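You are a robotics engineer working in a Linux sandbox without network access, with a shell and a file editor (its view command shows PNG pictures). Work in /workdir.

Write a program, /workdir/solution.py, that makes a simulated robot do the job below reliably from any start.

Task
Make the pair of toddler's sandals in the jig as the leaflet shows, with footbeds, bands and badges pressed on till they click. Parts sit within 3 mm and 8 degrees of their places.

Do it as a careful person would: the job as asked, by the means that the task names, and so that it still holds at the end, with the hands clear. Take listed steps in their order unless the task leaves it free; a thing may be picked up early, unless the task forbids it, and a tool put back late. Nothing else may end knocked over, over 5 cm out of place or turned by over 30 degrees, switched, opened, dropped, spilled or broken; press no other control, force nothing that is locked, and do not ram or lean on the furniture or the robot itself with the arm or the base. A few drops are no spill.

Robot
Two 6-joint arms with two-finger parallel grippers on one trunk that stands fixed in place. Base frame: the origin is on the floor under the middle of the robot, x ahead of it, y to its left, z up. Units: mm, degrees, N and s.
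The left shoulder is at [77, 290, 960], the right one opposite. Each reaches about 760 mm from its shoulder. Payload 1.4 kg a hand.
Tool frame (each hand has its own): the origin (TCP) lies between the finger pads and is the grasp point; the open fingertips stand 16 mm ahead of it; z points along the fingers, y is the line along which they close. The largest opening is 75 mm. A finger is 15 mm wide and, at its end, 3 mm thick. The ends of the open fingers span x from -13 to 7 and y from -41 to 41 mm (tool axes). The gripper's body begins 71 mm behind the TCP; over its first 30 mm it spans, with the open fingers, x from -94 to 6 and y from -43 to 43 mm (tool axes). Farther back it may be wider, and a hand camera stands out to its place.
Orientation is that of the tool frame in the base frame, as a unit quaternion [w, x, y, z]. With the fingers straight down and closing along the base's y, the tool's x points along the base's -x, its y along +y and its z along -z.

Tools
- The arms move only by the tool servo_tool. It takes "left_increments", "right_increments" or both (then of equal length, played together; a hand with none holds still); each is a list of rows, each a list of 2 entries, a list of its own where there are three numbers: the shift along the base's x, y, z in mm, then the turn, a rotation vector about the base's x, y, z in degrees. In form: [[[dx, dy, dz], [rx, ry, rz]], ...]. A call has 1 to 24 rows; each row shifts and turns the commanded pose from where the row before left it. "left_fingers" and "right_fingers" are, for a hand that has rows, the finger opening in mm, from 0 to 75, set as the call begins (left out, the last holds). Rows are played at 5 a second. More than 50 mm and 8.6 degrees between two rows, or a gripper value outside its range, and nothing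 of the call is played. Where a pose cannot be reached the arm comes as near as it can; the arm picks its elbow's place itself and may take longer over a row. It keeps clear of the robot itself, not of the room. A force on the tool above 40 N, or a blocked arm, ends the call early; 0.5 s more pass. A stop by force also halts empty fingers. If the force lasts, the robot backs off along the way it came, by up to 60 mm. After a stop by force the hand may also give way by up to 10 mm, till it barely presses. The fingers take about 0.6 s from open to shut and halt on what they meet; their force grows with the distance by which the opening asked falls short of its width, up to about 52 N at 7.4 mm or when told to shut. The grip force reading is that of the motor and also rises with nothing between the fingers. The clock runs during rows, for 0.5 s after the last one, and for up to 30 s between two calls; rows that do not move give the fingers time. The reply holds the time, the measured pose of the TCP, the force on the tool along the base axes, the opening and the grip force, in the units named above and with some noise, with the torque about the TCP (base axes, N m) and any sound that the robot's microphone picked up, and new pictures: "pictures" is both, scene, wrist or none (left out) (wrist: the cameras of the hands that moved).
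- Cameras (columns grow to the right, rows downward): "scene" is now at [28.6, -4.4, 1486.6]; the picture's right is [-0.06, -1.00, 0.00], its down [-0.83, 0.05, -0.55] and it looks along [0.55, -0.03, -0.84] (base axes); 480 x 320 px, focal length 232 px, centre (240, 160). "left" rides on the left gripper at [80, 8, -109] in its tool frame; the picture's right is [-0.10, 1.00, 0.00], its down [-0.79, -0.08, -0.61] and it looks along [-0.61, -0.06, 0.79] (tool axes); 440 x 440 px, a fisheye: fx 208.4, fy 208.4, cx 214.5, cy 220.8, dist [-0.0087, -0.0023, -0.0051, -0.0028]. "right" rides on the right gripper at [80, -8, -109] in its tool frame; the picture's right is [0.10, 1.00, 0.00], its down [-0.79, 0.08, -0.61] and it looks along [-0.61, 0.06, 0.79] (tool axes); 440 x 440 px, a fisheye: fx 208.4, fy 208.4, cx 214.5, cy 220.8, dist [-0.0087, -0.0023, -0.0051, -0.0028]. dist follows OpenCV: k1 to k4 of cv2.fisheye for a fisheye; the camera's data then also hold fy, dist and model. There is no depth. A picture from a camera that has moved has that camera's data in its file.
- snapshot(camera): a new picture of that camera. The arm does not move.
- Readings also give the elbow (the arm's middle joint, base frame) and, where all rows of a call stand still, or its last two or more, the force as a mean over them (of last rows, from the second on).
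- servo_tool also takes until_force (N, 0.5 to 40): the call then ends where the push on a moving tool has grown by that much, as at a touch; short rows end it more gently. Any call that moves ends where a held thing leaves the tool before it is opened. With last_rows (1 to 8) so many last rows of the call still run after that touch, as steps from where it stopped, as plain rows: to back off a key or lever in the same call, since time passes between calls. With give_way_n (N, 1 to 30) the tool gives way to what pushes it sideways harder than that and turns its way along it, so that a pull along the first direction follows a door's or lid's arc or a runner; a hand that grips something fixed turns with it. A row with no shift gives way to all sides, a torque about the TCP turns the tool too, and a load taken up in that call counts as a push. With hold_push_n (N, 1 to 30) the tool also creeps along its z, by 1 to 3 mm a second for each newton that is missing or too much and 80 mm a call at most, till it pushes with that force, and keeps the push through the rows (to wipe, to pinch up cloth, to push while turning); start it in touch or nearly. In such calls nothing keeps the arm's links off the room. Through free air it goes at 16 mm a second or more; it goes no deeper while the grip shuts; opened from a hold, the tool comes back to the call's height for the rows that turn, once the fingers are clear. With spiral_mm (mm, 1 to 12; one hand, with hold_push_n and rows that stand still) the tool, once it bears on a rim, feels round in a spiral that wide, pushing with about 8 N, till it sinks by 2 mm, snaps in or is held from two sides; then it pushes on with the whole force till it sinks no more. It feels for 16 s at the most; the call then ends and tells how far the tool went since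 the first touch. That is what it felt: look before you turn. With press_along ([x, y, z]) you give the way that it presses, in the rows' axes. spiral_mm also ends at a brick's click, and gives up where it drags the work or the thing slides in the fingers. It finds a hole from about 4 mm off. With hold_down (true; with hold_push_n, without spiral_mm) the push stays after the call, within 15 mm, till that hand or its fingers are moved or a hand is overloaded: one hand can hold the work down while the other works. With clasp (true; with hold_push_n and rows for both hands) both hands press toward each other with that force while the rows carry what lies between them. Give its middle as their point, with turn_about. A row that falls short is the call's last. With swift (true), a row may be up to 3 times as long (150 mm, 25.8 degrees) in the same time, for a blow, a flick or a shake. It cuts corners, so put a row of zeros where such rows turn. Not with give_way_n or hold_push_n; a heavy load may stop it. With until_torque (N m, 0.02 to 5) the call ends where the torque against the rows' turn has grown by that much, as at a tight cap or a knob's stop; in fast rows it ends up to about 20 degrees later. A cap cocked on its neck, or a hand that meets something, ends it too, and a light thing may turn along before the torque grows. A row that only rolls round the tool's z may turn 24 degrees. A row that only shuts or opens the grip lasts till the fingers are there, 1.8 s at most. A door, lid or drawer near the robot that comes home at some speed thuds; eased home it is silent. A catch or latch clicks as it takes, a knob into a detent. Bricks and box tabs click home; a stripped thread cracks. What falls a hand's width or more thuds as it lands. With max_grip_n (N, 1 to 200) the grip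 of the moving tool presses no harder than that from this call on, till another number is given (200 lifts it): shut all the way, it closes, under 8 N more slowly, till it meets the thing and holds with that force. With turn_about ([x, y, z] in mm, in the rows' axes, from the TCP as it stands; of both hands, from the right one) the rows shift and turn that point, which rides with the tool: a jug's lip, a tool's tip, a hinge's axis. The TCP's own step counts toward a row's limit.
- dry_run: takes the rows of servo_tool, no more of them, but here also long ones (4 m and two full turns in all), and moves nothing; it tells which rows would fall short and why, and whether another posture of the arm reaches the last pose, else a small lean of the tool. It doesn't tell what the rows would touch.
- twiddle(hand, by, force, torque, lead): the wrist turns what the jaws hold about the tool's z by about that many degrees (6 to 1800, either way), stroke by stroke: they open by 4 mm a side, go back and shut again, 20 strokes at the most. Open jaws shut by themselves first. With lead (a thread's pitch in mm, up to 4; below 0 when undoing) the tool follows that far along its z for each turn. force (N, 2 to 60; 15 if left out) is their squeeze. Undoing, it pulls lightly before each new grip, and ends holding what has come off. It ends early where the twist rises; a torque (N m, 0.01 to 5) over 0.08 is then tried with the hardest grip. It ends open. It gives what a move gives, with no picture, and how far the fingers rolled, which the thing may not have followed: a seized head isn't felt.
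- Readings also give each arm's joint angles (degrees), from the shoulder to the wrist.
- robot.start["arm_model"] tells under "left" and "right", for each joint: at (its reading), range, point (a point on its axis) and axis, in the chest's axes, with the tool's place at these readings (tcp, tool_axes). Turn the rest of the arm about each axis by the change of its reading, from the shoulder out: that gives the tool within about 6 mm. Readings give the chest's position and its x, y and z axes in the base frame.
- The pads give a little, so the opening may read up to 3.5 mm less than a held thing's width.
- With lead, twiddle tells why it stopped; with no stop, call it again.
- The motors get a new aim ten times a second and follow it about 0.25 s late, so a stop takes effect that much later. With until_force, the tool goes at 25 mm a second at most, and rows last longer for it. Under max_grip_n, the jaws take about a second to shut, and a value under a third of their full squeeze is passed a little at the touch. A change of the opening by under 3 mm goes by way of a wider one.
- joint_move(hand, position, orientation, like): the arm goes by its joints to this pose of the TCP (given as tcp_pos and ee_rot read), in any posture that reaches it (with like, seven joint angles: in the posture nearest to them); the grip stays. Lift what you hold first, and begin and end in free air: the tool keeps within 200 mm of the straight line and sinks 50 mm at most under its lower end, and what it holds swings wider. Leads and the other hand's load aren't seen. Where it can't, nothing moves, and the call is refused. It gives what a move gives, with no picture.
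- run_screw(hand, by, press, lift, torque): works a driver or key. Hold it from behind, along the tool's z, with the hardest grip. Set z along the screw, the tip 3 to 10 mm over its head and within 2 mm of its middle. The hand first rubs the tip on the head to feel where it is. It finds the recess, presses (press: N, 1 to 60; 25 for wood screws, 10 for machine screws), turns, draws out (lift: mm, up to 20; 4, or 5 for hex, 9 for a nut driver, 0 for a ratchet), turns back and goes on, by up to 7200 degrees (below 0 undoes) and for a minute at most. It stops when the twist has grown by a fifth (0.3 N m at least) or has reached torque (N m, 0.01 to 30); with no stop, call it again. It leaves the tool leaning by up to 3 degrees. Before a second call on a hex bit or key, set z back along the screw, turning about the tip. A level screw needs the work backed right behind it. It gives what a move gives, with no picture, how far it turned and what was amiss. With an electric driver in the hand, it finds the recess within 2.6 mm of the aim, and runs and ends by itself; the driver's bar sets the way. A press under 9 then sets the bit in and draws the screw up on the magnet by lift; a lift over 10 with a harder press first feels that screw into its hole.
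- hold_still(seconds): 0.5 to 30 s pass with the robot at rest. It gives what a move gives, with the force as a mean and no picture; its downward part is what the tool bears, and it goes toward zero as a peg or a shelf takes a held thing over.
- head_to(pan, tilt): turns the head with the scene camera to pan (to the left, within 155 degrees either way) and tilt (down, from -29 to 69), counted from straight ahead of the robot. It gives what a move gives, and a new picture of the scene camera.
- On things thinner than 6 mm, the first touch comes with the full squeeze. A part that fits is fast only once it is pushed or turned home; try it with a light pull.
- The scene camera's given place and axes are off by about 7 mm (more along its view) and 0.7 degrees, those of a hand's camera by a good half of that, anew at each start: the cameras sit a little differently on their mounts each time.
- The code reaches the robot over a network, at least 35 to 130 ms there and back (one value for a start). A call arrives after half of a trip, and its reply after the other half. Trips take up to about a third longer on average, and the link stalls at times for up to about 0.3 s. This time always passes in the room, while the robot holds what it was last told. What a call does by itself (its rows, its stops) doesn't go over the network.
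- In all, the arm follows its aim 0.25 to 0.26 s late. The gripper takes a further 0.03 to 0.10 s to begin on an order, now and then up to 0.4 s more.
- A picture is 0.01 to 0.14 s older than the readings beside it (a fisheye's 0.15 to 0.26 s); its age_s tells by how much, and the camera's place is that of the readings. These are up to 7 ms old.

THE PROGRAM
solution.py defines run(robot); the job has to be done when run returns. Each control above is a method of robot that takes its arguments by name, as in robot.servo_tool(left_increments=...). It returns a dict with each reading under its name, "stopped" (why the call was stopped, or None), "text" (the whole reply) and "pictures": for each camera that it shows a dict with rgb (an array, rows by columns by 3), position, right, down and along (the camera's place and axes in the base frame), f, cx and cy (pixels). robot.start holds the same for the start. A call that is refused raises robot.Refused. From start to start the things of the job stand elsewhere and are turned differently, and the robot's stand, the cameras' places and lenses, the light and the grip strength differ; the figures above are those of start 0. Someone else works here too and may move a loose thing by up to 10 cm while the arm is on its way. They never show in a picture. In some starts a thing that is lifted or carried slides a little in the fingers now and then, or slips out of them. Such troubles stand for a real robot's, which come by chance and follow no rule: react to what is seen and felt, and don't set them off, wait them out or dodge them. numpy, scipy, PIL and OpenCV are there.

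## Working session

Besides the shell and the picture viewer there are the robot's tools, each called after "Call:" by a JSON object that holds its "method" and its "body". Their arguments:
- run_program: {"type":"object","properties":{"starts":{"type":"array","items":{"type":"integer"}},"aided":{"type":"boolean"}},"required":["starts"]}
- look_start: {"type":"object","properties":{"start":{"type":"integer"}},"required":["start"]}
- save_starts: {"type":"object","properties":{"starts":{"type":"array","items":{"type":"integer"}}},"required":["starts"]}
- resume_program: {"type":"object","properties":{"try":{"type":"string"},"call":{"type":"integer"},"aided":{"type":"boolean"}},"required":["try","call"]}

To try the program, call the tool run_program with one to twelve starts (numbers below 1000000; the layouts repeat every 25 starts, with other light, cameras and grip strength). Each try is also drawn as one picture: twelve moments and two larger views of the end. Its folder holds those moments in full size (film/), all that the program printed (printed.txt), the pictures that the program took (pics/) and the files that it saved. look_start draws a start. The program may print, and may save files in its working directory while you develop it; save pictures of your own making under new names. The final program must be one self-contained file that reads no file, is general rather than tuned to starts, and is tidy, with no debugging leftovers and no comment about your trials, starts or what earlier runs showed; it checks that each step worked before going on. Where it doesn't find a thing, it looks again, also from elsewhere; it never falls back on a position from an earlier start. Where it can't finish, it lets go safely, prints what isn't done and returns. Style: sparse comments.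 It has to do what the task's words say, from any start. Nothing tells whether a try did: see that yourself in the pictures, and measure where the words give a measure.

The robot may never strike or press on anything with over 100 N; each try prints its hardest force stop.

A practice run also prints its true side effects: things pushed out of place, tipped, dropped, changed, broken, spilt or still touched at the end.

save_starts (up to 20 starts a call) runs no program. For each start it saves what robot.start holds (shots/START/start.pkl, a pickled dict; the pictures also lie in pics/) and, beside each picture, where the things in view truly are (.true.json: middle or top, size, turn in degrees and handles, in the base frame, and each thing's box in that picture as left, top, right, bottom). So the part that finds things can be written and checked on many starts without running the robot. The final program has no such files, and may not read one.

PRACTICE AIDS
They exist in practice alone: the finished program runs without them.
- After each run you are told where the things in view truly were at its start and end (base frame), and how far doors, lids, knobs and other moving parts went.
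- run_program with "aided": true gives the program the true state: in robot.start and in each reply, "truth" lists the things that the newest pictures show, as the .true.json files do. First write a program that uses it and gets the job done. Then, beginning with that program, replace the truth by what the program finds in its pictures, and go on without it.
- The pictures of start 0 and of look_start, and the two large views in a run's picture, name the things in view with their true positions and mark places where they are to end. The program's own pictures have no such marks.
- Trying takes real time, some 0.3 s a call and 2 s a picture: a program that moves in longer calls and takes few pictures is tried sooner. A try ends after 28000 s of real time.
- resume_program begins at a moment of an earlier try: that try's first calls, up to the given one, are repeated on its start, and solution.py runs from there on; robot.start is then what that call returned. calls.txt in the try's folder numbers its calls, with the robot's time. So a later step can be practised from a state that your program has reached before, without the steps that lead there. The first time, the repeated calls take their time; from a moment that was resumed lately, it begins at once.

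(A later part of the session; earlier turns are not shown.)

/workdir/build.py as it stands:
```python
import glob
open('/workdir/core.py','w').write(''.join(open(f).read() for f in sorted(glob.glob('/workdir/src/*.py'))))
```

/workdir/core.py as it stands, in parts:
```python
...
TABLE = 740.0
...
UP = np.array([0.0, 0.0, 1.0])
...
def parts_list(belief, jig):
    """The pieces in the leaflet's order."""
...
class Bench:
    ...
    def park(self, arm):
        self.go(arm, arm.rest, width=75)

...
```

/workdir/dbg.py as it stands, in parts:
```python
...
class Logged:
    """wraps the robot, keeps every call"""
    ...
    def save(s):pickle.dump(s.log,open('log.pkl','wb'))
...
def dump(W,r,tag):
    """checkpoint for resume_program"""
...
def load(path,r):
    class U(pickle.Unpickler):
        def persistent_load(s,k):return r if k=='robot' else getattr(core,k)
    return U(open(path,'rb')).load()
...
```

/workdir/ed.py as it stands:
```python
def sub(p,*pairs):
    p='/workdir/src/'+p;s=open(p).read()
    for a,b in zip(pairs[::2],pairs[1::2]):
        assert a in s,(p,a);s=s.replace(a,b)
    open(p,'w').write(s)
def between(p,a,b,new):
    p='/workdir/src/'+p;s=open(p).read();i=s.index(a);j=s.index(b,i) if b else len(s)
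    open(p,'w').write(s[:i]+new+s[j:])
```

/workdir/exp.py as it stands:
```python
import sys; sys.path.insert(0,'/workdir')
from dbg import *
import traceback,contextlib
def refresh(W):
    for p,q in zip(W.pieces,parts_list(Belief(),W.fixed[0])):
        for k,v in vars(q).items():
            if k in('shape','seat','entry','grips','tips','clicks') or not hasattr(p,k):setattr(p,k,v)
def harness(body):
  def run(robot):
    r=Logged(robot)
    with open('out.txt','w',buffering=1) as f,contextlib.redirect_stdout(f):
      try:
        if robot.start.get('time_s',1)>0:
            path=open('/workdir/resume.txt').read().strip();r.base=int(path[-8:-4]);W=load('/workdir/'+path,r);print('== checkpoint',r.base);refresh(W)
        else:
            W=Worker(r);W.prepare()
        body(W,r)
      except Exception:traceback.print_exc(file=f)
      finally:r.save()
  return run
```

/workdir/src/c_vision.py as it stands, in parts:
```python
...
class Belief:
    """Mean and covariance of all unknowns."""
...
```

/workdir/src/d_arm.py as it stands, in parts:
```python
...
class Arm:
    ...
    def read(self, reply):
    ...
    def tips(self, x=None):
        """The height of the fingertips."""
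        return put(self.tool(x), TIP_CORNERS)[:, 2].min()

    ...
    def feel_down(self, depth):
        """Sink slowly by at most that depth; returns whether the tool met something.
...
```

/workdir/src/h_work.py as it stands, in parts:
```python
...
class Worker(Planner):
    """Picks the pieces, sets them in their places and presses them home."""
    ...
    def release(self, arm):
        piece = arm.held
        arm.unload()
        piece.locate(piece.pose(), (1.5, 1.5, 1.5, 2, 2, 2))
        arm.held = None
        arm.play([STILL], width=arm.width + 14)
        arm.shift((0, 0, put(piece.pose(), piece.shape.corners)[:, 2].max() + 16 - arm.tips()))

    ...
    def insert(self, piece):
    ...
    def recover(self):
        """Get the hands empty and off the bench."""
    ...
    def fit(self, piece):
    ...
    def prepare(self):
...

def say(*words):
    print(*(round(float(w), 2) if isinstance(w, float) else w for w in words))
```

```bash
cd /workdir && cat dbg.py show.py tab.py; cat solution.py; ls runs shots
```

```text
import sys,pickle,time
sys.path.insert(0,'/workdir')
import core
from core import *
from PIL import Image
np.set_printoptions(precision=2,suppress=True,linewidth=190)
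def tile(ims,cols,out='/workdir/v/a.png'):
    h=max(i.shape[0] for i in ims);w=max(i.shape[1] for i in ims)
    W=np.zeros((h*((len(ims)+cols-1)//cols),w*min(cols,len(ims)),3),np.uint8)
    for k,i in enumerate(ims): W[(k//cols)*h:(k//cols)*h+i.shape[0],(k%cols)*w:(k%cols)*w+i.shape[1]]=i
    Image.fromarray(W).save(out)
def overlay(arm,view,parts,k=2,fingers=False,others=()):
    im=cv2.resize(np.uint8(np.clip(view.image,0,255)),None,fx=k,fy=k,interpolation=cv2.INTER_CUBIC)
    E=[(p.shape.colour,p.pose(),visible_edges(view,p.shape,p.pose(),arm.solids()+[(o.shape,o.pose()) for o in (*parts,*others) if o is not p and o.name!='jig'])) for p in parts]
    if fingers:E.append(('dark',arm.tool(),finger_edges(arm.width)))
    for c,T,(P,D,O,S,W) in E:
        if len(P)<2:continue
        uv,n=view.normals(put(T,P),D@T[:3,:3].T,O@T[:3,:3].T);d,f=view.seek_edges(uv,n,2,c,S)
        for u,nn,dd,ff in zip(uv,n,d,f):
            a=((u+.5)*k-.5)*8
            cv2.circle(im,tuple(np.int32(a)),7,(0,255,0) if ff else (255,0,255),-1,cv2.LINE_AA,3)
            if ff and abs(dd)>.35:cv2.line(im,tuple(np.int32(a)),tuple(np.int32(a+nn*dd*k*8*3)),(255,0,0),1,cv2.LINE_AA,3)
    return im[::-1,::-1]
class Fake:
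    def __init__(s,start):s.start=start
    def snapshot(s,camera):return s.start
class Logged:
    """wraps the robot, keeps every call"""
    def __init__(s,r):s.base=0;s.r=r;s.start=r.start;s.Refused=r.Refused;s.log=[('start',{},r.start)]
    def __getattr__(s,n):
        def f(**k):
            o=getattr(s.r,n)(**k);s.log.append((n,k,o))
            ex=[l for l in o['text'].split('\n') if not l.startswith(('left_','right_','time_s','chest','head pan','left joints allow','right joints allow','pictures','stops so'))]
            if ex and n!='snapshot':print("   #",len(s.log)-1+s.base,*[e[:400] for e in ex])
            return o
        return f
    def save(s):pickle.dump(s.log,open('log.pkl','wb'))
def truth_of(o):
    return {(t['name'],tuple(t['centre'])):t for t in o.get('truth',[])}
def report(B,start):
    sys.path.insert(0,'/workdir');from tab import things
    T=things(start%25);b=[t['centre'] for t in T if 'star' in t['name']][0];J=at(b[0]+176,b[1]+30.6,740)
    for p in B.pieces:
        if p.base is None:print(p.name,'NOT FOUND');continue
        M=J@inv(B.jig)@p.pose();c=put(M,p.shape.middle);key=p.name.split()[-1]
        C=[t for t in T if key in t['name'] and (key!='band' or p.shape.colour in t['name'] and p.name.split()[1] in t['name']) and (key not in('sole','footbed') or p.name.split()[0] in t['name']) and (key!='badge' or p.name.split()[1] in t['name'])]
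        if not C:print(p.name,c,'no truth');continue
        t=min(C,key=lambda t:size(c-t['centre']));print(f'{p.name:20s} {p.score:.2f}',c-t['centre'],round(wrap(heading(M)-t['yaw']-90,p.shape.period or 1),1))
class Replay:
    def __init__(s,L):s.L=L;s.start=L[0][2];s.i=0;s.Refused=RuntimeError
    def __getattr__(s,n):
        def f(**k):
            s.i+=1
            if s.i>=len(s.L):raise EOFError
            assert s.L[s.i][0]==n,(s.i,n,s.L[s.i][0]);return s.L[s.i][2]
        return f
import io,os,glob
def dump(W,r,tag):
    """checkpoint for resume_program"""
    class P(pickle.Pickler):
        def persistent_id(s,o):
            if o is r:return 'robot'
            for n in ('NEXT_JOB','PLATE','HOLDER','LEAFLET','MODULE','SQUEAKER','CUSHION','EYE'):
                if o is getattr(core,n):return n
    n=len(r.log)-1+getattr(r,'base',0)
    with open(f'ck_{n:04d}.pkl','wb') as f:P(f).dump(W)
    print(f'== checkpoint {n} {tag}')
def load(path,r):
    class U(pickle.Unpickler):
        def persistent_load(s,k):return r if k=='robot' else getattr(core,k)
    return U(open(path,'rb')).load()
def wire(view,items,k=4,half=70,centre=None):
    im=cv2.resize(np.uint8(np.clip(view.image,0,255)),None,fx=k,fy=k,interpolation=cv2.INTER_CUBIC)
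    for P,c in items:
        for u in view.project(P):
            if np.all(np.abs(u)<1000):cv2.circle(im,tuple(np.int32(((u+.5)*k-.5)*8)),6,c,-1,cv2.LINE_AA,3)
    im=im[::-1,::-1];c=np.int32((439-view.project(centre))*k) if centre is not None else np.array([222,225])*k
    c=np.clip(c,half*k,(440-half)*k)
    return np.ascontiguousarray(im[c[1]-half*k:c[1]+half*k,c[0]-half*k:c[0]+half*k])
def scene_wire(W,arm,view,k=4,half=70):
    items=[(put(arm.tool(),finger_edges(arm.width)[0]),(0,255,255))]
    for p in W.known()+W.fixed:
        if size(p.centre()-arm.tool()[:3,3])<170:
            E=visible_edges(view,p.shape,p.pose(),arm.solids()+[(o.shape,o.pose()) for o in W.known() if o is not p])
            if len(E[0]):items.append((put(p.pose(),E[0]),(255,255,0) if p.holder else (255,0,255)))
    return wire(view,items,k,half)
def replay(run,ck,until,show=(),k=4,half=70,cols=3,step=None):
    """re-run the present code on a log from a checkpoint; overlays at the listed calls"""
    import re
    d=glob.glob(f'/workdir/runs/{run}*')[0];L=pickle.load(open(d+'/log.pkl','rb'))
    base=int(re.search(r'checkpoint (\d+)',open(d+'/out.txt').read())[1]) if L[0][2].get('time_s',1)>0 else 0
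    ims=[];last={}
    class R(Replay):
        def __getattr__(s,n):
            f=Replay.__getattr__(s,n)
            def g(**kw):
                if s.i+base in show and last:
                    im=scene_wire(W,last['arm'],last['view'],k,half);cv2.putText(im,str(s.i+base),(4,18),0,.6,(255,255,0),2);ims.append(im)
                if s.i+base>=until:raise EOFError
                return f(**kw)
            return g
    r=R(L);r.i=ck-base
    W=load(f'{d}/ck_{ck:04d}.pkl',r) if ck else Worker(r)
    snap=Arm.snapshot
    def spy(a):
        v=snap(a);last.update(arm=a,view=v);return v
    Arm.snapshot=spy
    try:
        if step:step(W)
        else:
            if not ck:W.prepare()
            for p in W.pieces:
                if not p.done:W.fit(p)
    except EOFError:pass
    finally:Arm.snapshot=snap
    if ims:tile(ims,cols)
    return W,last,L,base
import sys,pickle,glob,cv2,numpy as np
from PIL import Image
# show.py run from to [cols] [zoom] [half]
d=glob.glob(f'runs/{sys.argv[1]}*')[0];L=pickle.load(open(d+'/log.pkl','rb'))
import re
m=re.search(r'checkpoint (\d+)',open(d+'/out.txt').read());base=int(m[1]) if L[0][2].get('time_s',1)>0 else 0
a,b=int(sys.argv[2]),int(sys.argv[3]);cols,k,h=[float(x) for x in (sys.argv[4:]+['4','2','100'][len(sys.argv[4:]):])];h=int(h);cols=int(cols)
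ims=[]
for i,(n,kw,r) in enumerate(L):
    if a<=i+base<=b and n in('snapshot','head_to') and i:
        for c,p in r['pictures'].items():
            im=p['rgb']
            if c!='scene':im=im[::-1,::-1][max(225-h,0):225+h,max(222-h,0):222+h]
            im=cv2.resize(np.ascontiguousarray(im),None,fx=k,fy=k,interpolation=cv2.INTER_CUBIC);cv2.putText(im,f'{i+base} {c[0]}',(4,18),0,.6,(255,255,0),2);ims.append(im)
H=max(i.shape[0] for i in ims);Wd=max(i.shape[1] for i in ims)
W=np.zeros((H*((len(ims)+cols-1)//cols),Wd*min(cols,len(ims)),3),np.uint8)
for j,i in enumerate(ims): W[(j//cols)*H:(j//cols)*H+i.shape[0],(j%cols)*Wd:(j%cols)*Wd+i.shape[1]]=i
Image.fromarray(W).save('v/a.png')
import json,pickle,glob,numpy as np
import sys
def things(s):
    out={}
    for c in ['scene','left','right']:
        for t in json.load(open(f'/workdir/shots/{s}/pics/000_{c}.true.json'))['things']:
            out[(t['name'],tuple(t['centre']))]=t
    return list(out.values())
if __name__=='__main__':
    for s in list(range(27))+[50]:
        T=things(s)
        ab={'left sandal sole':'LS','right sandal sole':'RS','heel cushion':'hc','squeaker':'sq','light module':'lm','left sandal footbed':'LF','right sandal footbed':'RF','orange low sandal band':'OL','teal high sandal band':'TH','teal low sandal band':'TL','orange high sandal band':'OH','yellow star badge':'YS','purple flower badge':'PF'}
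        print(s,len(T),' '.join(f"{ab.get(t['name'],t['name'])}({t['centre'][0]:.0f},{t['centre'][1]:.0f},{t['yaw']:.0f})" for t in T), set(t['foot_top_z'][0] for t in T), set(t['tilt'] for t in T))
import sys; sys.path.insert(0,'/workdir')
from exp import *
@harness
def run(W,r):
    p=[p for p in W.pieces if p.name=='left high band'][0]
    p.base=p.base@at(0,0,-1,180)
    p=[p for p in W.pieces if p.name=='left low band'][0]
    p.base=p.base@at(0,0,-1,0)
    for p in W.pieces:
        if not p.done and p.side>0:dump(W,r,p.name);W.fit(p)
    for p in W.pieces:
        if not p.done:dump(W,r,p.name);W.fit(p)
    dump(W,r,'end')
runs:
002_start1
004_start2
005_start2
006_start2
007_start2
008_start4
009_start4
010_start7
011_start4
012_start4
013_start4
014_start4
015_start4
016_start4
017_start4
018_start4
019_start4
020_start4

shots:
0
1
10
11
12
13
14
15
16
17
18
19
2
20
21
22
23
24
25
26
3
4
5
50
6
7
8
9
```

View /workdir/start0/pics/000_scene.png

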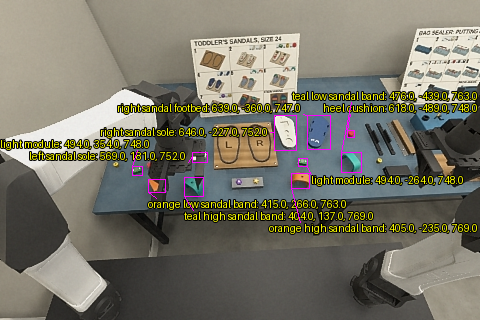

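```bash
cd /workdir && python3 tab.py | head -25; ls runs/020_start4 | head -30; tail -60 runs/020_start4/out.txt
```

```text
0 16 LS(569,181,168) hc(512,305,174) sq(522,436,86) lm(494,354,108) RS(646,-227,-88) hc(618,-489,21) sq(480,-554,-153) lm(494,-264,-105) LF(772,322,175) OL(415,266,-148) TH(404,137,52) YS(415,-81,-90) RF(639,-360,-117) TL(476,-439,18) OH(405,-235,75) PF(415,-20,-90) {740.0, 751.0} {0}
1 16 LS(513,429,102) hc(443,563,20) sq(637,397,-105) lm(679,683,120) RS(504,45,-90) hc(389,-223,87) sq(588,118,-4) lm(361,35,-86) LF(600,555,-86) OL(315,561,150) TH(293,390,-54) YS(315,219,-90) RF(408,-87,-102) TL(325,116,-51) OH(650,-54,-56) PF(315,280,-90) {740.0, 751.0} {0}
2 16 LS(468,232,-85) hc(548,502,-72) sq(260,288,-100) lm(433,500,-66) RS(502,-167,64) hc(248,-322,178) sq(265,-123,127) lm(288,-74,-94) LF(443,390,-106) OL(315,497,-176) TH(244,342,-11) YS(265,19,-90) RF(527,-328,113) TL(282,205,15) OH(267,-387,-153) PF(265,80,-90) {740.0, 751.0} {0}
3 16 LS(493,107,91) hc(654,280,176) sq(509,358,-180) lm(373,282,-67) RS(500,-294,-83) hc(283,-420,2) sq(356,-370,-104) lm(350,-444,-102) LF(509,225,-96) OL(295,234,-46) TH(295,368,-20) YS(265,-131,-90) RF(522,-439,-117) TL(327,-285,139) OH(238,-225,-72) PF(265,-70,-90) {740.0, 751.0} {0}
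4 16 LS(496,248,-89) hc(488,502,16) sq(438,518,-66) lm(604,354,117) RS(421,-128,-95) hc(585,-405,-98) sq(624,-341,-93) lm(339,-208,179) LF(484,373,-92) OL(338,287,158) TH(305,419,-136) YS(315,19,-90) RF(508,-241,-93) TL(329,-349,6) OH(509,-409,-47) PF(315,80,-90) {740.0, 751.0} {0}
5 16 LS(735,394,88) hc(486,382,-8) sq(391,232,-13) lm(375,400,103) RS(534,-196,-87) hc(364,-323,77) sq(368,-427,-30) lm(336,-227,-26) LF(574,271,96) OL(376,155,137) TH(495,160,115) YS(365,-31,-90) RF(600,-325,-88) TL(423,-446,110) OH(573,-439,-139) PF(365,30,-90) {740.0, 751.0} {0}
6 16 LS(559,166,-81) hc(476,296,12) sq(420,361,44) lm(342,392,52) RS(534,-437,78) hc(613,-265,-127) sq(493,-520,170) lm(380,-322,100) LF(640,301,-77) OL(345,126,147) TH(367,205,53) YS(315,-81,-90) RF(495,-267,-147) TL(297,-407,100) OH(307,-296,39) PF(315,-20,-90) {740.0, 751.0} {0}
7 16 LS(206,135,8) hc(255,284,-93) sq(416,252,-61) lm(344,71,-38) RS(345,-291,97) hc(489,-499,-88) sq(584,-438,-9) lm(533,-353,-83) LF(388,155,98) OL(537,-57,83) TH(240,355,124) YS(215,-131,-90) RF(342,-428,-84) TL(223,-542,139) OH(202,-267,-59) PF(215,-70,-90) {740.0, 751.0} {0}
8 16 LS(532,149,-93) hc(679,67,138) sq(431,276,59) lm(352,311,-22) RS(512,-229,-89) hc(387,-217,144) sq(341,-447,-29) lm(508,-419,44) LF(616,279,-115) OL(392,132,-172) TH(653,409,66) YS(365,-81,-90) RF(569,-334,85) TL(664,-512,-178) OH(409,-375,-132) PF(365,-20,-90) {740.0, 751.0} {0}
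9 16 LS(415,137,-94) hc(246,144,59) sq(297,-3,83) lm(285,200,70) RS(415,-311,96) hc(518,-520,138) sq(299,-248,-153) lm(264,-197,156) LF(620,258,-178) OL(338,324,104) TH(419,326,57) YS(265,-131,-90) RF(548,-438,-93) TL(241,-308,91) OH(275,-432,138) PF(265,-70,-90) {740.0, 751.0} {0}
10 16 LS(444,189,128) hc(668,391,-151) sq(238,163,78) lm(479,413,55) RS(449,-226,-105) hc(294,-436,-88) sq(255,-358,22) lm(310,-125,138) LF(323,404,-83) OL(311,234,-104) TH(537,358,-113) YS(265,-31,-90) RF(672,-364,-11) TL(291,-260,135) OH(372,-385,-131) PF(265,30,-90) {740.0, 751.0} {0}
11 16 LS(577,197,88) hc(348,77,175) sq(489,403,-141) lm(560,447,-83) RS(432,-189,103) hc(417,-465,-42) sq(553,-392,-96) lm(731,-330,90) LF(516,315,-88) OL(349,383,-159) TH(419,201,-67) YS(365,-31,-90) RF(533,-304,-91) TL(326,-329,81) OH(717,-391,-156) PF(365,30,-90) {740.0, 751.0} {0}
12 15 LS(515,138,-92) hc(646,335,46) sq(317,369,131) RS(468,-253,86) hc(588,-478,38) sq(562,-433,-156) lm(606,-283,29) LF(464,284,-95) OL(300,248,-128) TH(536,384,108) YS(315,-81,-90) RF(511,-353,-90) TL(314,-200,48) OH(307,-357,-35) PF(315,-20,-90) {740.0, 751.0} {0}
13 16 LS(571,123,84) hc(407,327,106) sq(425,405,-37) lm(302,322,-80) RS(560,-213,-85) hc(418,-411,-23) sq(478,-407,33) lm(366,-414,32) LF(574,266,-73) OL(523,375,164) TH(275,390,-96) YS(315,-81,-90) RF(539,-325,-84) TL(301,-223,-4) OH(381,-334,66) PF(315,-20,-90) {740.0, 751.0} {0}
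14 16 LS(505,72,109) hc(454,385,173) sq(600,164,16) lm(264,7,-155) RS(493,-298,95) hc(344,-415,113) sq(236,-294,115) lm(357,-300,-87) LF(432,235,-73) OL(297,163,-71) TH(273,268,-108) YS(265,-131,-90) RF(522,-412,-89) TL(258,-446,47) OH(487,-524,74) PF(265,-70,-90) {740.0, 751.0} {0}
15 15 LS(362,263,-175) hc(516,386,33) lm(536,183,-16) RS(444,-251,-86) hc(408,-473,-129) sq(323,-178,-162) lm(588,-244,-117) LF(523,265,-91) OL(458,100,-37) TH(273,137,-70) YS(315,-81,-90) RF(511,-353,-90) TL(302,-351,76) OH(584,-455,18) PF(315,-20,-90) {740.0, 751.0} {0, 3}
16 16 LS(231,72,179) hc(257,284,-3) sq(305,33,-76) RS(458,-286,-88) hc(554,-534,-64) sq(329,-426,-21) lm(312,-259,4) LF(502,197,-98) OL(524,83,41) TH(291,218,8) YS(265,-131,-90) RF(493,-443,-87) TL(357,-534,-79) OH(254,-234,66) PF(265,-70,-90) leaflet(683,-100,-93) {740.0, 751.0} {0}
17 16 LS(459,198,94) hc(311,355,-1) sq(308,450,80) lm(583,452,88) RS(465,-201,83) hc(469,-444,145) sq(307,-364,129) lm(602,-328,70) LF(512,324,-105) OL(288,130,-118) TH(247,263,-84) YS(265,-31,-90) RF(450,-311,-92) TL(366,-457,-96) OH(657,-417,55) PF(265,30,-90) {740.0, 751.0} {0}
18 16 LS(467,67,100) hc(658,145,-65) sq(332,111,70) lm(633,342,-71) RS(481,-310,92) hc(466,-430,0) sq(350,-447,83) lm(318,-366,29) LF(470,249,-75) OL(347,381,-177) TH(295,260,99) YS(265,-131,-90) RF(646,-444,76) TL(289,-230,58) OH(237,-350,-12) PF(265,-70,-90) {740.0, 751.0} {0}
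19 16 LS(501,125,-90) hc(491,412,148) sq(322,210,-87) lm(296,41,31) RS(529,-240,-94) hc(374,-373,102) sq(400,-417,-70) lm(353,-316,-25) LF(547,282,-90) OL(632,184,-100) TH(308,122,-83) YS(315,-81,-90) RF(557,-360,-89) TL(340,-215,5) OH(325,-432,32) PF(315,-20,-90) {740.0, 751.0} {0}
20 16 LS(582,485,-74) hc(513,282,-18) sq(374,458,155) lm(302,266,-102) RS(555,-152,-72) hc(330,-195,117) sq(284,-329,-23) lm(418,-276,126) LF(503,361,-90) OL(294,350,24) TH(386,203,-115) YS(315,19,-90) RF(601,-322,108) TL(428,-382,-100) OH(281,167,-61) PF(315,80,-90) {740.0, 751.0} {0, 3}
21 16 LS(521,234,-92) hc(585,384,-151) sq(590,430,5) lm(358,312,113) RS(515,-124,67) hc(554,-436,78) sq(298,-87,-119) lm(309,-241,54) LF(474,394,-163) OL(332,143,66) TH(312,478,160) YS(315,19,-90) RF(507,-280,-88) TL(346,-318,27) PF(315,80,-90) leaflet(757,90,-93) {740.0, 751.0} {0}
22 16 LS(577,198,-95) hc(350,295,94) sq(406,232,-168) lm(342,468,-89) RS(602,-206,53) hc(428,-393,52) sq(386,-197,-121) lm(345,-443,156) LF(520,353,-89) OL(352,157,69) TH(525,478,-24) YS(365,-31,-90) RF(693,-358,-81) TL(399,-288,-5) OH(575,-463,15) PF(365,30,-90) {740.0, 751.0} {0}
23 16 LS(490,135,-95) hc(565,418,-164) sq(358,262,48) lm(436,302,69) RS(506,-249,-85) hc(308,-319,-45) sq(478,-433,151) lm(552,-476,124) LF(573,289,98) OL(333,121,-30) TH(291,283,66) YS(315,-81,-90) RF(510,-363,-88) TL(333,-246,-74) OH(369,-405,-138) PF(315,-20,-90) {740.0, 751.0} {0}
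24 15 LS(555,141,-81) sq(486,229,-3) lm(449,389,-120) RS(621,-214,102) hc(453,-452,-1) sq(400,-330,-119) lm(388,-475,144) LF(606,288,-72) OL(401,197,111) TH(574,427,-142) YS(415,-81,-90) RF(598,-417,-164) TL(407,-201,-146) OH(736,-431,-44) PF(415,-20,-90) {740.0, 751.0} {0}
calls.txt
ck_0302.pkl
ck_0330.pkl
ck_0362.pkl
ck_0409.pkl
ck_0440.pkl
ck_0477.pkl
ck_0511.pkl
ck_0547.pkl
ck_0584.pkl
film
film.png
log.pkl
out.txt
pics
printed.txt
solution.py
placed right low band 0.84 [-0.    0.27 -2.67  0.06  0.16 -0.24]
== checkpoint 511 right high band
plan right high band right [-13.46  51.5   75.74  45.58  80.44 -52.17]
confirm right high band 0.9 [ 519.88 -406.65  768.97]
confirm right high band 0.83 [ 520.02 -406.38  768.95]
grip 58.6 60 [-0.22 -0.18  0.07 -0.    0.09  0.07]
hold right high band 58.6 loose 0.86 [ 0.33  0.09 -0.68  0.36  0.54 -0.05] tight 0.86 [ 0.22  0.08 -0.54  0.24  0.49 -0.02]
hold right high band 58.6 loose 0.83 [ 0.13  0.01 -0.4   0.3   0.42 -0.09] tight 0.84 [ 0.16  0.06 -0.46  0.22  0.46 -0.04]
watch {'jig': 1.0, 'rim': 0.99, 'left footbed': 0.82, 'right footbed': 0.95, 'left low band': 0.94, 'right low band': 0.95, 'left high band': 0.87} [-0.54  1.37 -0.25 -0.18  0.1   0.08]
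hold right high band 58.6 loose 0.81 [ 0.49 -0.05 -0.91  0.59  0.04  0.  ] tight 0.83 [ 0.18  0.04 -0.49  0.27  0.37 -0.06]
watch {'jig': 1.0, 'rim': 0.98, 'left footbed': 0.76, 'right footbed': 0.95, 'left low band': 0.98, 'right low band': None, 'left high band': 0.87} [-0.3   1.04 -0.58 -0.14  0.08  0.03]
near [-0.64 -0.47 12.81 -0.03 -0.01 -0.04] [ 2.2  1.9 -0.5]
   # 538 stopped in row 12 (right hand): the force on the tool changed by as much as was asked; the commanded pose now lies on the row's line, as far along as the tool got
   felt 813.9 [-3.6 -2.4  0.6]
   # 539 heard: snap stopped in row 4 (right hand): the force on the tool changed by as much as was asked; the commanded pose now lies on the row's line, as far along as the tool got
   felt 811.6 [ 0.3 -0.1  2.5]
down False [ 0.49 -0.16 -4.75  0.2  -0.13  0.01] [2.8 0.8 4.2] 2
hold right high band 58.6 loose 0.6 [ 0.5  -0.08 -0.6   0.65  1.71 -0.06] tight 0.61 [ 0.21  0.03 -0.52  0.28  0.49 -0.09]
watch {'jig': 0.99, 'rim': 1.0, 'left footbed': 0.8, 'right footbed': 0.92, 'left low band': 0.95, 'right low band': None, 'left high band': 0.82} [ 0.75  1.    0.38 -0.24  0.   -0.16]
seen [ 1.49  0.07 -3.82  0.01 -0.07 -0.18]
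   # 542 the right tool went since the first touch: [0.1, 0.1, -0.5]
spiral [ 2.92 -1.23 -5.74 -0.21 -1.56 -0.41] [-1.5 -0.4  9.9] 2
ease [ 2.77 -0.9  -4.88 -0.13 -1.34 -0.03] [-3.6 -3.   2.7]
hold right high band 58.6 loose 0.59 [ 0.07 -0.06 -0.63  0.39  4.68 -0.01] tight 0.41 [ 0.21  0.03 -0.54  0.27  0.48 -0.13]
watch {'jig': 0.99, 'rim': 0.97, 'left footbed': 0.77, 'right footbed': 0.91, 'left low band': 0.92, 'right low band': 0.46, 'left high band': 0.8} [ 0.54  1.77  0.79 -0.27 -0.03 -0.18]
seen [ 2.62  0.01 -4.35 -0.21 -1.39 -0.04]
placed right high band 0.97 [-0.07 -0.45 -1.67 -0.08  0.18  0.04]
== checkpoint 547 right flower badge
plan right flower badge left [ 44.91  22.69 127.52  12.53 103.52  40.57]
confirm right flower badge 0.76 [324.49  82.19 758.5 ]
   # 553 stopped in row 10 (left hand): the force on the tool changed by as much as was asked; the commanded pose now lies on the row's line, as far along as the tool got
   felt 779.5 [-0.1  0.5  1.3]
   # 554 stopped in row 4 (left hand): the force on the tool changed by as much as was asked; the commanded pose now lies on the row's line, as far along as the tool got
   felt 779.4 [-1.1  0.7  3.7]
touch 1.94 [-1.1  0.7  3.7] [ 44.48  22.79 127.26  13.16 103.65  42.22]
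confirm right flower badge 0.77 [324.15  82.59 758.45]
grip 20.8 21 [ 0.54  0.15 -0.02  0.07  0.06  0.21]
hold right flower badge 20.8 loose 0.74 [-0.08  0.09  0.26  0.11 -3.26  0.31] tight 0.75 [-0.11  0.03 -0.05  0.04 -0.31  0.19]
hold right flower badge 20.8 loose 0.72 [ 0.08  0.01  0.41  0.11 -4.03  0.38] tight 0.71 [-0.04  0.04  0.01  0.04 -0.73  0.32]
watch {'jig': 0.99, 'rim': 1.0, 'left footbed': 0.85, 'right footbed': 0.85, 'left low band': 0.98, 'right low band': 0.51, 'left high band': 0.93, 'right high band': 0.93} [ 0.23 -1.02 -0.11  0.1   0.07 -0.17]
hold right flower badge 20.8 loose 0.69 [ 0.3  -0.02  0.35  0.16 -2.66  0.53] tight 0.66 [ 0.04  0.02  0.06  0.1  -1.01  0.4 ]
watch {'jig': 0.96, 'rim': 0.98, 'left footbed': 0.8, 'right footbed': 0.93, 'left low band': 0.98, 'right low band': 0.55, 'left high band': 0.9, 'right high band': 0.92} [ 0.32 -1.17 -0.07  0.08  0.07 -0.21]
near [ 1.54 -0.54 10.65 -0.27 -0.37  0.25] [-3.5  2.9 -0.6]
   # 576 heard: snap stopped in row 12 (left hand): the force on the tool changed by as much as was asked; the commanded pose now lies on the row's line, as far along as the tool got
   felt 853.7 [-0.5 -0.7  1.2]
   # 577 stopped in row 4 (left hand): the force on the tool changed by as much as was asked; the commanded pose now lies on the row's line, as far along as the tool got
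   felt 853.9 [-2.8  2.1 -0.5]
down True [ 0.84 -0.42 -0.93 -0.27 -0.27  0.27] [-2.8  2.1 -0.5] 4
hold right flower badge 20.8 loose 0.67 [ 0.32 -0.02  0.3   0.2  -2.52  0.6 ] tight 0.62 [ 0.08  0.02  0.09  0.17 -1.2   0.48]
watch {'jig': 0.95, 'rim': 0.98, 'left footbed': 0.83, 'right footbed': 0.89, 'left low band': 0.97, 'right low band': 0.28, 'left high band': 0.9, 'right high band': 0.83} [ 0.44 -0.63 -0.13  0.21  0.05 -0.09]
seen [ 0.93 -0.13 -0.86 -0.11 -0.59  0.17]
   # 579 the left tool went since the first touch: [0.0, 0.0, -0.3]
spiral [ 2.2   1.28 -3.49 -0.87 -3.4   1.05] [-2.8  2.  12.3] 4
   # 580 heard: pop
ease [ 1.67  1.06 -2.49 -0.84 -3.04  0.82] [-2.8  3.5  4.9]
hold right flower badge 20.8 loose 0.68 [ 0.28 -0.03  0.48  0.33 -1.82  0.57] tight 0.66 [ 0.12  0.01  0.13  0.23 -1.26  0.49]
watch {'jig': 0.79, 'rim': 0.94, 'left footbed': 0.8, 'right footbed': 0.93, 'left low band': 0.99, 'right low band': 0.29, 'left high band': 0.85, 'right high band': 0.82} [ 1.   -1.34  1.07  0.12 -0.19 -0.13]
seen [ 2.28  0.15 -1.17 -0.99 -3.46  0.72]
placed right flower badge 0.81 [ 0.04  0.27 -0.02 -0.01 -0.01 -0.06]
== checkpoint 584 end
```

```bash
cd /workdir && python3 - <<'E'
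from ed import *
sub('h_work.py','''

def say(*words):''','''
    def finish(self):
        """Let go of whatever is still held and take both hands away."""
        self.recover()
        for arm in self.arms:
            try:
                if arm.held:
                    arm.feel_down(arm.tips() - TABLE)
                    self.release(arm)
                self.park(arm)
            except (Trouble, self.robot.Refused) as trouble:
                print(trouble)


def run(robot):
    worker = Worker(robot)
    try:
        worker.prepare()
        for piece in worker.pieces:
            worker.fit(piece)
    except (Trouble, robot.Refused) as trouble:
        print(trouble)
    worker.finish()
    left = [piece.name for piece in worker.pieces if not piece.done]
    print('Not fitted: ' + (', '.join(left) or 'everything') if left or not worker.pieces else 'Both sandals are made.')


def say(*words):''')
E
python3 build.py
cat > exp.py <<'E'
import sys; sys.path.insert(0,'/workdir')
from dbg import *
import traceback,contextlib
def refresh(W):
    for p,q in zip(W.pieces,parts_list(Belief(),W.fixed[0])):
        for k,v in vars(q).items():
            if k in('shape','seat','entry','grasps','handles','clicks') or not hasattr(p,k):setattr(p,k,v)
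def harness(body):
  def run(robot):
    r=Logged(robot)
    with open('out.txt','w',buffering=1) as f,contextlib.redirect_stdout(f):
      try:
        print('began',time.strftime('%H:%M:%S'),os.getcwd())
        if robot.start.get('time_s',1)>0:
            path=open('/workdir/resume.txt').read().strip();r.base=int(path[-8:-4]);W=load('/workdir/'+path,r);print('== checkpoint',r.base);refresh(W)
        else:
            W=Worker(r);W.prepare()
        body(W,r)
      except Exception:traceback.print_exc(file=f)
      finally:r.save();print('ended',time.strftime('%H:%M:%S'),'cpu',time.process_time())
  return run
E
cat > sol_dev.py <<'E'
import sys; sys.path.insert(0,'/workdir')
from exp import *
@harness
def run(W,r):
    try:
        for p in W.pieces:
            if not p.done:dump(W,r,p.name);W.fit(p)
    except Trouble as e:print('GAVE UP',e)
    dump(W,r,'end');W.finish()
E
cp sol_dev.py solution.py; df -h /workdir | tail -1; du -sh runs
```

```text
/dev/vda        252G  2.2G   79G   3% /
713M	runs
```

Call:
{"method": "run_program", "body": {"starts": [3,1,0], "aided": true}}

```text
start 3: the program ran to its end; ended at 1247 s after 612 calls; force stops 0; side effects: sandal right instep on the floor; picture: runs/021_start3/film.png
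truly, at the start (base frame, mm): left sandal sole middle [493.0, 107.0, 752.0], turned 91.0 degrees; heel cushion middle [654.0, 280.0, 748.0], turned 176.0 degrees; squeaker middle [509.0, 358.0, 748.0], turned -180.0 degrees; light module middle [373.0, 282.0, 748.0], turned -67.0 degrees; right sandal sole middle [500.0, -294.0, 752.0], turned -83.0 degrees; heel cushion middle [283.0, -420.0, 748.0], turned 2.0 degrees; squeaker middle [356.0, -370.0, 748.0], turned -104.0 degrees; light module middle [350.0, -444.0, 748.0], turned -102.0 degrees; left sandal footbed middle [509.0, 225.0, 747.0], turned -96.0 degrees; orange low sandal band middle [295.0, 234.0, 763.0], turned -46.0 degrees; teal high sandal band middle [295.0, 368.0, 769.0], turned -20.0 degrees; yellow star badge middle [265.0, -131.0, 759.0], turned -90.0 degrees; right sandal footbed middle [522.0, -439.0, 747.0], turned -117.0 degrees; teal low sandal band middle [327.0, -285.0, 763.0], turned 139.0 degrees; orange high sandal band middle [238.0, -225.0, 769.0], turned -72.0 degrees; purple flower badge middle [265.0, -70.0, 759.0], turned -90.0 degrees
truly, at the end (base frame, mm): left sandal sole middle [442.0, -38.0, 764.0], turned -90.0 degrees; right sandal sole middle [441.0, -163.0, 764.0], turned -90.0 degrees; left sandal footbed middle [442.0, -38.0, 777.0], turned -90.0 degrees; orange low sandal band middle [476.0, -38.0, 796.0], turned -90.0 degrees; teal high sandal band middle [432.0, -38.0, 802.0], turned -91.0 degrees; yellow star badge middle [265.0, -131.0, 759.0], turned -90.0 degrees; right sandal footbed middle [441.0, -163.0, 777.0], turned -90.0 degrees; teal low sandal band middle [475.0, -163.0, 796.0], turned 90.0 degrees; orange high sandal band middle [224.0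, -512.0, 29.0], turned 139.0 degrees; purple flower badge middle [265.0, -70.0, 759.0], turned -90.0 degrees; sealer handle middle [280.0, -650.0, 751.0], turned -90.0 degrees; timer module middle [277.0, -750.0, 757.0], turned -90.0 degrees; clamp strip middle [440.0, -627.0, 753.0], turned 0.0 degrees; clamp strip middle [440.0, -675.0, 753.0], turned 0.0 degrees; glass cloth cover middle [440.0, -745.0, 749.0], turned 0.0 degrees

start 1: the program ran to its end; ended at 21 s after 8 calls; force stops 0; side effects: none; picture: runs/021_start1/film.png
truly, at the start (base frame, mm): left sandal sole middle [513.0, 429.0, 752.0], turned 102.0 degrees; heel cushion middle [443.0, 563.0, 748.0], turned 20.0 degrees; squeaker middle [637.0, 397.0, 748.0], turned -105.0 degrees; light module middle [679.0, 683.0, 748.0], turned 120.0 degrees; right sandal sole middle [504.0, 45.0, 752.0], turned -90.0 degrees; heel cushion middle [389.0, -223.0, 748.0], turned 87.0 degrees; squeaker middle [588.0, 118.0, 748.0], turned -4.0 degrees; light module middle [361.0, 35.0, 748.0], turned -86.0 degrees; left sandal footbed middle [600.0, 555.0, 747.0], turned -86.0 degrees; orange low sandal band middle [315.0, 561.0, 763.0], turned 150.0 degrees; teal high sandal band middle [293.0, 390.0, 769.0], turned -54.0 degrees; yellow star badge middle [315.0, 219.0, 759.0], turned -90.0 degrees; right sandal footbed middle [408.0, -87.0, 747.0], turned -102.0 degrees; teal low sandal band middle [325.0, 116.0, 763.0], turned -51.0 degrees; orange high sandal band middle [650.0, -54.0, 769.0], turned -56.0 degrees; purple flower badge middle [315.0, 280.0, 759.0], turned -90.0 degrees
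truly, at the end (base frame, mm): left sandal sole middle [513.0, 429.0, 752.0], turned 102.0 degrees; heel cushion middle [443.0, 563.0, 748.0], turned 20.0 degrees; squeaker middle [637.0, 397.0, 748.0], turned -105.0 degrees; light module middle [679.0, 683.0, 748.0], turned 120.0 degrees; right sandal sole middle [504.0, 45.0, 752.0], turned -90.0 degrees; heel cushion middle [389.0, -223.0, 748.0], turned 87.0 degrees; squeaker middle [588.0, 118.0, 748.0], turned -4.0 degrees; light module middle [361.0, 35.0, 748.0], turned -86.0 degrees; left sandal footbed middle [600.0, 555.0, 747.0], turned -86.0 degrees; orange low sandal band middle [315.0, 561.0, 763.0], turned 150.0 degrees; teal high sandal band middle [293.0, 390.0, 769.0], turned -54.0 degrees; yellow star badge middle [315.0, 219.0, 759.0], turned -90.0 degrees; right sandal footbed middle [408.0, -87.0, 747.0], turned -102.0 degrees; teal low sandal band middle [325.0, 116.0, 763.0], turned -51.0 degrees; orange high sandal band middle [650.0, -54.0, 769.0], turned -56.0 degrees; purple flower badge middle [315.0, 280.0, 759.0], turned -90.0 degrees

start 0: the program ran to its end; ended at 410 s after 168 calls; force stops 0; side effects: none; picture: runs/021_start0/film.png
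truly, at the start (base frame, mm): left sandal sole middle [569.0, 181.0, 752.0], turned 168.0 degrees; heel cushion middle [512.0, 305.0, 748.0], turned 174.0 degrees; squeaker middle [522.0, 436.0, 748.0], turned 86.0 degrees; light module middle [494.0, 354.0, 748.0], turned 108.0 degrees; right sandal sole middle [646.0, -227.0, 752.0], turned -88.0 degrees; heel cushion middle [618.0, -489.0, 748.0], turned 21.0 degrees; squeaker middle [480.0, -554.0, 748.0], turned -153.0 degrees; light module middle [494.0, -264.0, 748.0], turned -105.0 degrees; left sandal footbed middle [772.0, 322.0, 747.0], turned 175.0 degrees; orange low sandal band middle [415.0, 266.0, 763.0], turned -148.0 degrees; teal high sandal band middle [404.0, 137.0, 769.0], turned 52.0 degrees; yellow star badge middle [415.0, -81.0, 759.0], turned -90.0 degrees; right sandal footbed middle [639.0, -360.0, 747.0], turned -117.0 degrees; teal low sandal band middle [476.0, -439.0, 763.0], turned 18.0 degrees; orange high sandal band middle [405.0, -235.0, 769.0], turned 75.0 degrees; purple flower badge middle [415.0, -20.0, 759.0], turned -90.0 degrees
truly, at the end (base frame, mm): left sandal sole middle [592.0, 12.0, 764.0], turned -90.0 degrees; heel cushion middle [512.0, 305.0, 748.0], turned 174.0 degrees; light module middle [637.0, 26.0, 778.0], turned 91.0 degrees; right sandal sole middle [592.0, -112.0, 764.0], turned -90.0 degrees; heel cushion middle [618.0, -489.0, 748.0], turned 21.0 degrees; light module middle [494.0, -264.0, 748.0], turned -105.0 degrees; left sandal footbed middle [772.0, 322.0, 747.0], turned 175.0 degrees; orange low sandal band middle [415.0, 266.0, 763.0], turned -148.0 degrees; teal high sandal band middle [404.0, 137.0, 769.0], turned 52.0 degrees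; yellow star badge middle [415.0, -81.0, 759.0], turned -90.0 degrees; right sandal footbed middle [639.0, -360.0, 747.0], turned -117.0 degrees; teal low sandal band middle [476.0, -439.0, 763.0], turned 18.0 degrees; orange high sandal band middle [405.0, -235.0, 769.0], turned 75.0 degrees; sealer handle middle [430.0, -600.0, 751.0], turned -90.0 degrees; timer module middle [427.0, -700.0, 757.0], turned -90.0 degrees
```

```bash
cd /workdir; for s in 3 1 0; do head -1 runs/021_start$s/out.txt; tail -1 runs/021_start$s/out.txt; done; cat runs/021_start1/out.txt; cut -c1-220 runs/021_start0/out.txt
```

```text
began 21:03:32 /workdir/runs/021_start3
ended 21:21:22 cpu 58.197017925
began 21:03:32 /workdir/runs/021_start1
ended 21:03:44 cpu 1.48397326
began 21:03:32 /workdir/runs/021_start0
ended 21:09:21 cpu 75.54444451
began 21:03:32 /workdir/runs/021_start1
   # 8 right hand out of reach, approached as far as the arm can: row 6 (row 6: the arm would meet the other arm; short by 6.0 mm and 2.0 degrees)
Traceback (most recent call last):
  File "/workdir/exp.py", line 17, in run
    W=Worker(r);W.prepare()
                ~~~~~~~~~^^
  File "/workdir/core.py", line 1627, in prepare
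    self.calibrate(arm)
    ~~~~~~~~~~~~~~^^^^^
  File "/workdir/core.py", line 1051, in calibrate
    self.go(arm, T)
    ~~~~~~~^^^^^^^^
  File "/workdir/core.py", line 989, in go
    arm.travel(T, max(tops + [TABLE + 65]) + 25 + hang, lambda P: self.inside(put(P, points)) > 15, **options)
    ~~~~~~~~~~^^^^^^^^^^^^^^^^^^^^^^^^^^^^^^^^^^^^^^^^^^^^^^^^^^^^^^^^^^^^^^^^^^^^^^^^^^^^^^^^^^^^^^^^^^^^^^^^
  File "/workdir/core.py", line 820, in travel
    raise Trouble(f'the {self.name} arm was stopped on its way: {stopped}')
core.Trouble: the right arm was stopped on its way: out of reach
ended 21:03:44 cpu 1.48397326
began 21:03:32 /workdir/runs/021_start0
survey left footbed 0.96 [768.81 316.57 740.  ] -96.0
survey right footbed 0.95 [ 644.38 -364.05  740.  ] -25.0
survey left heel cushion 0.95 [514.06 303.37 740.  ] 0.0
survey right heel cushion 0.93 [ 617.73 -490.96  740.  ] 0.0
survey left high band 0.93 [406.58 135.13 740.  ] 142.0
survey right flower badge 0.92 [418.07 -24.04 751.  ] 118.0
survey left sole 0.91 [565.51 175.98 740.  ] -101.0
survey left star badge 0.9 [415.28 -82.6  751.  ] -72.0
survey right sole 0.9 [ 652.66 -227.88  740.  ] 2.0
survey left squeaker 0.89 [525.53 436.79 740.  ] 0.0
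survey right low band 0.88 [ 476.45 -442.49  740.  ] 109.0
survey left light module 0.87 [496.7 353.7 739.7] 22.0
survey right light module 0.85 [ 494.67 -266.4   739.7 ] -12.0
survey right high band 0.78 [ 404.13 -237.51  740.  ] 167.0
survey right squeaker 0.74 [ 482.56 -557.79  740.  ] 0.0
survey left low band 0.7 [415.75 262.95 740.  ] 120.0
== checkpoint 50 left sole
drag left sole left [-79.31 -10.49   0.  ] [486.19 163.51 740.  ] -105.25 [14.51 65.   50.55 56.68 90.01  1.08]
apart left sole [(True, np.float64(0.922)), (False, np.float64(0.861))]
confirm left sole 0.99 [565.49 180.19 748.98]
   # 58 stopped in row 5 (left hand): the force on the tool changed by as much as was asked; the commanded pose now lies on the row's line, as far along as the tool got
   # 59 stopped in row 7 (left hand): the force on the tool changed by as much as was asked; the commanded pose now lies on the row's line, as far along as the tool got
dragged [ 4.  -1.5 -1.6] 746.36
resight left sole [(np.float64(0.91), np.float64(1.22), array([550.6 , 161.35, 740.  ]))]
plan left sole left 12 64.5 (array([539.95, 157.26, 740.  ]), np.float64(-19.999999999999993))
apart left sole [(True, np.float64(0.963)), (False, np.float64(0.958))]
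confirm left sole 0.97 [548.34 170.75 748.9 ]
confirm left sole 0.95 [548.45 170.87 748.91]
grip 64.7 64.5 [ 1.26 -0.27  0.39 -0.05 -0.39 -0.24]
refit left sole 0.91 None [-0.31 -0.04 -0.41  0.09  0.32  0.29]
watch {'jig': 0.99, 'rim': None} [ 0.42 -0.15  0.18 -0.02 -0.02  0.16]
   # 81 stopped in row 6 (left hand): the force on the tool changed by as much as was asked; the commanded pose now lies on the row's line, as far along as the tool got
   # 82 stopped in row 6 (left hand): the force on the tool changed by as much as was asked; the commanded pose now lies on the row's line, as far along as the tool got
plan left sole left 34 64.5 False
apart left sole [(True, np.float64(0.911)), (False, np.float64(0.898))]
confirm left sole 0.99 [533.47 159.14 748.95]
confirm left sole 0.96 [533.51 159.17 748.94]
grip 64.4 64.5 [-0.49  0.17 -0.08 -0.06 -0.09  0.13]
refit left sole 0.79 None [ 0.02 -0.07 -0.09 -0.18  0.07  0.04]
watch {'jig': 0.9, 'rim': 0.71} [-0.21 -2.54 -0.55  0.02 -0.14 -0.15]
refit left sole 0.67 None [ 0.   -0.08 -0.09 -0.27  0.06  0.16]
watch {'jig': 0.9, 'rim': 0.67} [-0.2  -1.95 -0.53  0.04 -0.12 -0.12]
   near [ 0.26  0.22  8.28 -0.02 -0.17  0.23]
   # 101 stopped in row 9 (left hand): the force on the tool changed by as much as was asked; the commanded pose now lies on the row's line, as far along as the tool got
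   # 102 stopped in row 6 (left hand): the force on the tool changed by as much as was asked; the commanded pose now lies on the row's line, as far along as the tool got
refit left sole 0.67 None [ 0.05 -0.08 -0.16 -0.25  0.06  0.15]
watch {'jig': 0.83, 'rim': 0.54} [ 0.02 -1.79 -0.64  0.05 -0.15  0.01]
   miss [ 0.67 -0.12  1.39 -0.24 -0.95  0.31] 2.76 [-1.9  1.2  2.6] 0
watch {'jig': 0.91, 'rim': 0.71} [-0.58 -1.2  -1.89  0.19 -0.06  0.03]
refit left sole 0.91 None [ 0.01 -0.16  0.13  0.05  0.11  0.31]
inspect left sole 0.91 0.75 [ 0.01 -0.16  0.13  0.05  0.11  0.31]
== checkpoint 106 right sole
plan right sole right 28 64.5 False
confirm right sole 0.93 [ 643.88 -230.26  748.93]
confirm right sole 0.83 [ 643.63 -230.32  748.87]
grip 64.4 64.5 [-0.68 -0.11  1.01 -0.12  0.22  0.06]
refit right sole 0.58 None [-0.46 -0.11  0.32 -0.09 -0.5  -0.01]
watch {'jig': 0.83, 'rim': 0.85, 'left sole': 1.0} [-0.48  2.02  0.47  0.02 -0.01  0.12]
refit right sole 0.64 None [-0.52 -0.11  0.42 -0.06 -0.5   0.02]
watch {'jig': 0.83, 'rim': 0.95, 'left sole': 0.97} [-0.16  0.78  0.16 -0.    0.04 -0.05]
   near [-0.49 -0.16  8.39 -0.12 -0.11 -0.02]
   # 125 stopped in row 9 (right hand): the force on the tool changed by as much as was asked; the commanded pose now lies on the row's line, as far along as the tool got
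   # 126 stopped in row 6 (right hand): the force on the tool changed by as much as was asked; the commanded pose now lies on the row's line, as far along as the tool got
   # 127 stopped in row 5 (right hand): the force on the tool changed by as much as was asked; the commanded pose now lies on the row's line, as far along as the tool got
refit right sole 0.73 None [-0.53 -0.14  0.45 -0.   -0.38  0.04]
watch {'jig': 0.75, 'rim': 0.94, 'left sole': 0.95} [ 0.27  0.25  0.34 -0.02 -0.02 -0.17]
   miss [ 0.15 -0.42 -0.06  0.04 -0.07 -0.1 ] 0.05 [0.8 1.3 3.5] 0
watch {'jig': 0.84, 'rim': 0.85, 'left sole': 0.99} [-0.24 -0.41 -0.55 -0.13  0.09 -0.23]
refit right sole 0.96 None [ 0.2  -0.42  0.08 -0.03  0.09 -0.07]
inspect right sole 0.96 0.57 [ 0.2  -0.42  0.08 -0.03  0.09 -0.07]
== checkpoint 131 left light module
plan left light module left 49 30 False
confirm left light module 0.92 [492.46 353.6  747.71]
confirm left light module 0.82 [490.94 353.12 747.73]
grip 28.9 30 [-1.44 -0.26 -1.66 -0.27  0.32  0.21]
refit left light module 0.88 (0, 0) [ 1.11  0.18 -0.73 -0.09  9.32  0.45]
watch {'jig': 0.98, 'rim': 0.08, 'left sole': 0.92, 'right sole': 0.91} [-0.24 -2.45 -0.48  0.06 -0.05 -0.33]
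refit left light module 0.89 None [ 1.36  0.17 -1.3  -0.23  9.37  0.6 ]
watch {'jig': 0.63, 'rim': 0.1, 'left sole': 0.73, 'right sole': 0.82} [ 1.03 -0.01 -1.66  0.02 -0.08 -0.13]
   near [ 0.43  0.5   9.55  0.32 -0.07  0.24]
   # 150 stopped in row 4 (left hand): the force on the tool changed by as much as was asked; the commanded pose now lies on the row's line, as far along as the tool got
   # 151 stopped in row 10 (left hand): the force on the tool changed by as much as was asked; the commanded pose now lies on the row's line, as far along as the tool got
   # 152 stopped in row 6 (left hand): the force on the tool changed by as much as was asked; the commanded pose now lies on the row's line, as far along as the tool got
refit left light module 0.76 None [ 1.27  0.13 -1.06 -0.39  9.06  0.78]
watch {'jig': None, 'rim': 0.69, 'left sole': 0.45, 'right sole': 0.48} [ 0.59 -0.48 -1.11 -0.01 -0.11 -0.07]
   miss [10.85 -4.93  7.23 -1.13 -3.67  0.81] 8.22 [-0.6  0.   0.1] 0
   # 154 the left tool went since the first touch: [-4.2, 1.8, -0.3]
refit left light module 0.2 None [ 1.24  0.12 -0.99 -0.39  9.1   0.78]
the left light module sits badly in the fingers
there is no free spot for the left light module
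a hand is not empty
there is no free spot for the left light module
a hand is not empty
there is no free spot for the left light module
a hand is not empty
there is no free spot for the left light module
a hand is not empty
there is no free spot for the left light module
a hand is not empty
there is no free spot for the left light module
a hand is not empty
there is no free spot for the left light module
a hand is not empty
there is no free spot for the left light module
a hand is not empty
there is no free spot for the left light module
a hand is not empty
there is no free spot for the left light module
a hand is not empty
there is no free spot for the left light module
a hand is not empty
there is no free spot for the left light module
GAVE UP the left light module could not be fitted
== checkpoint 160 end
there is no free spot for the left light module
   # 162 stopped in row 22 (left hand): the force on the tool changed by as much as was asked; the commanded pose now lies on the row's line, as far along as the tool got
   # 163 stopped in row 11 (left hand): the force on the tool changed by as much as was asked; the commanded pose now lies on the row's line, as far along as the tool got
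ended 21:09:21 cpu 75.54444451
```

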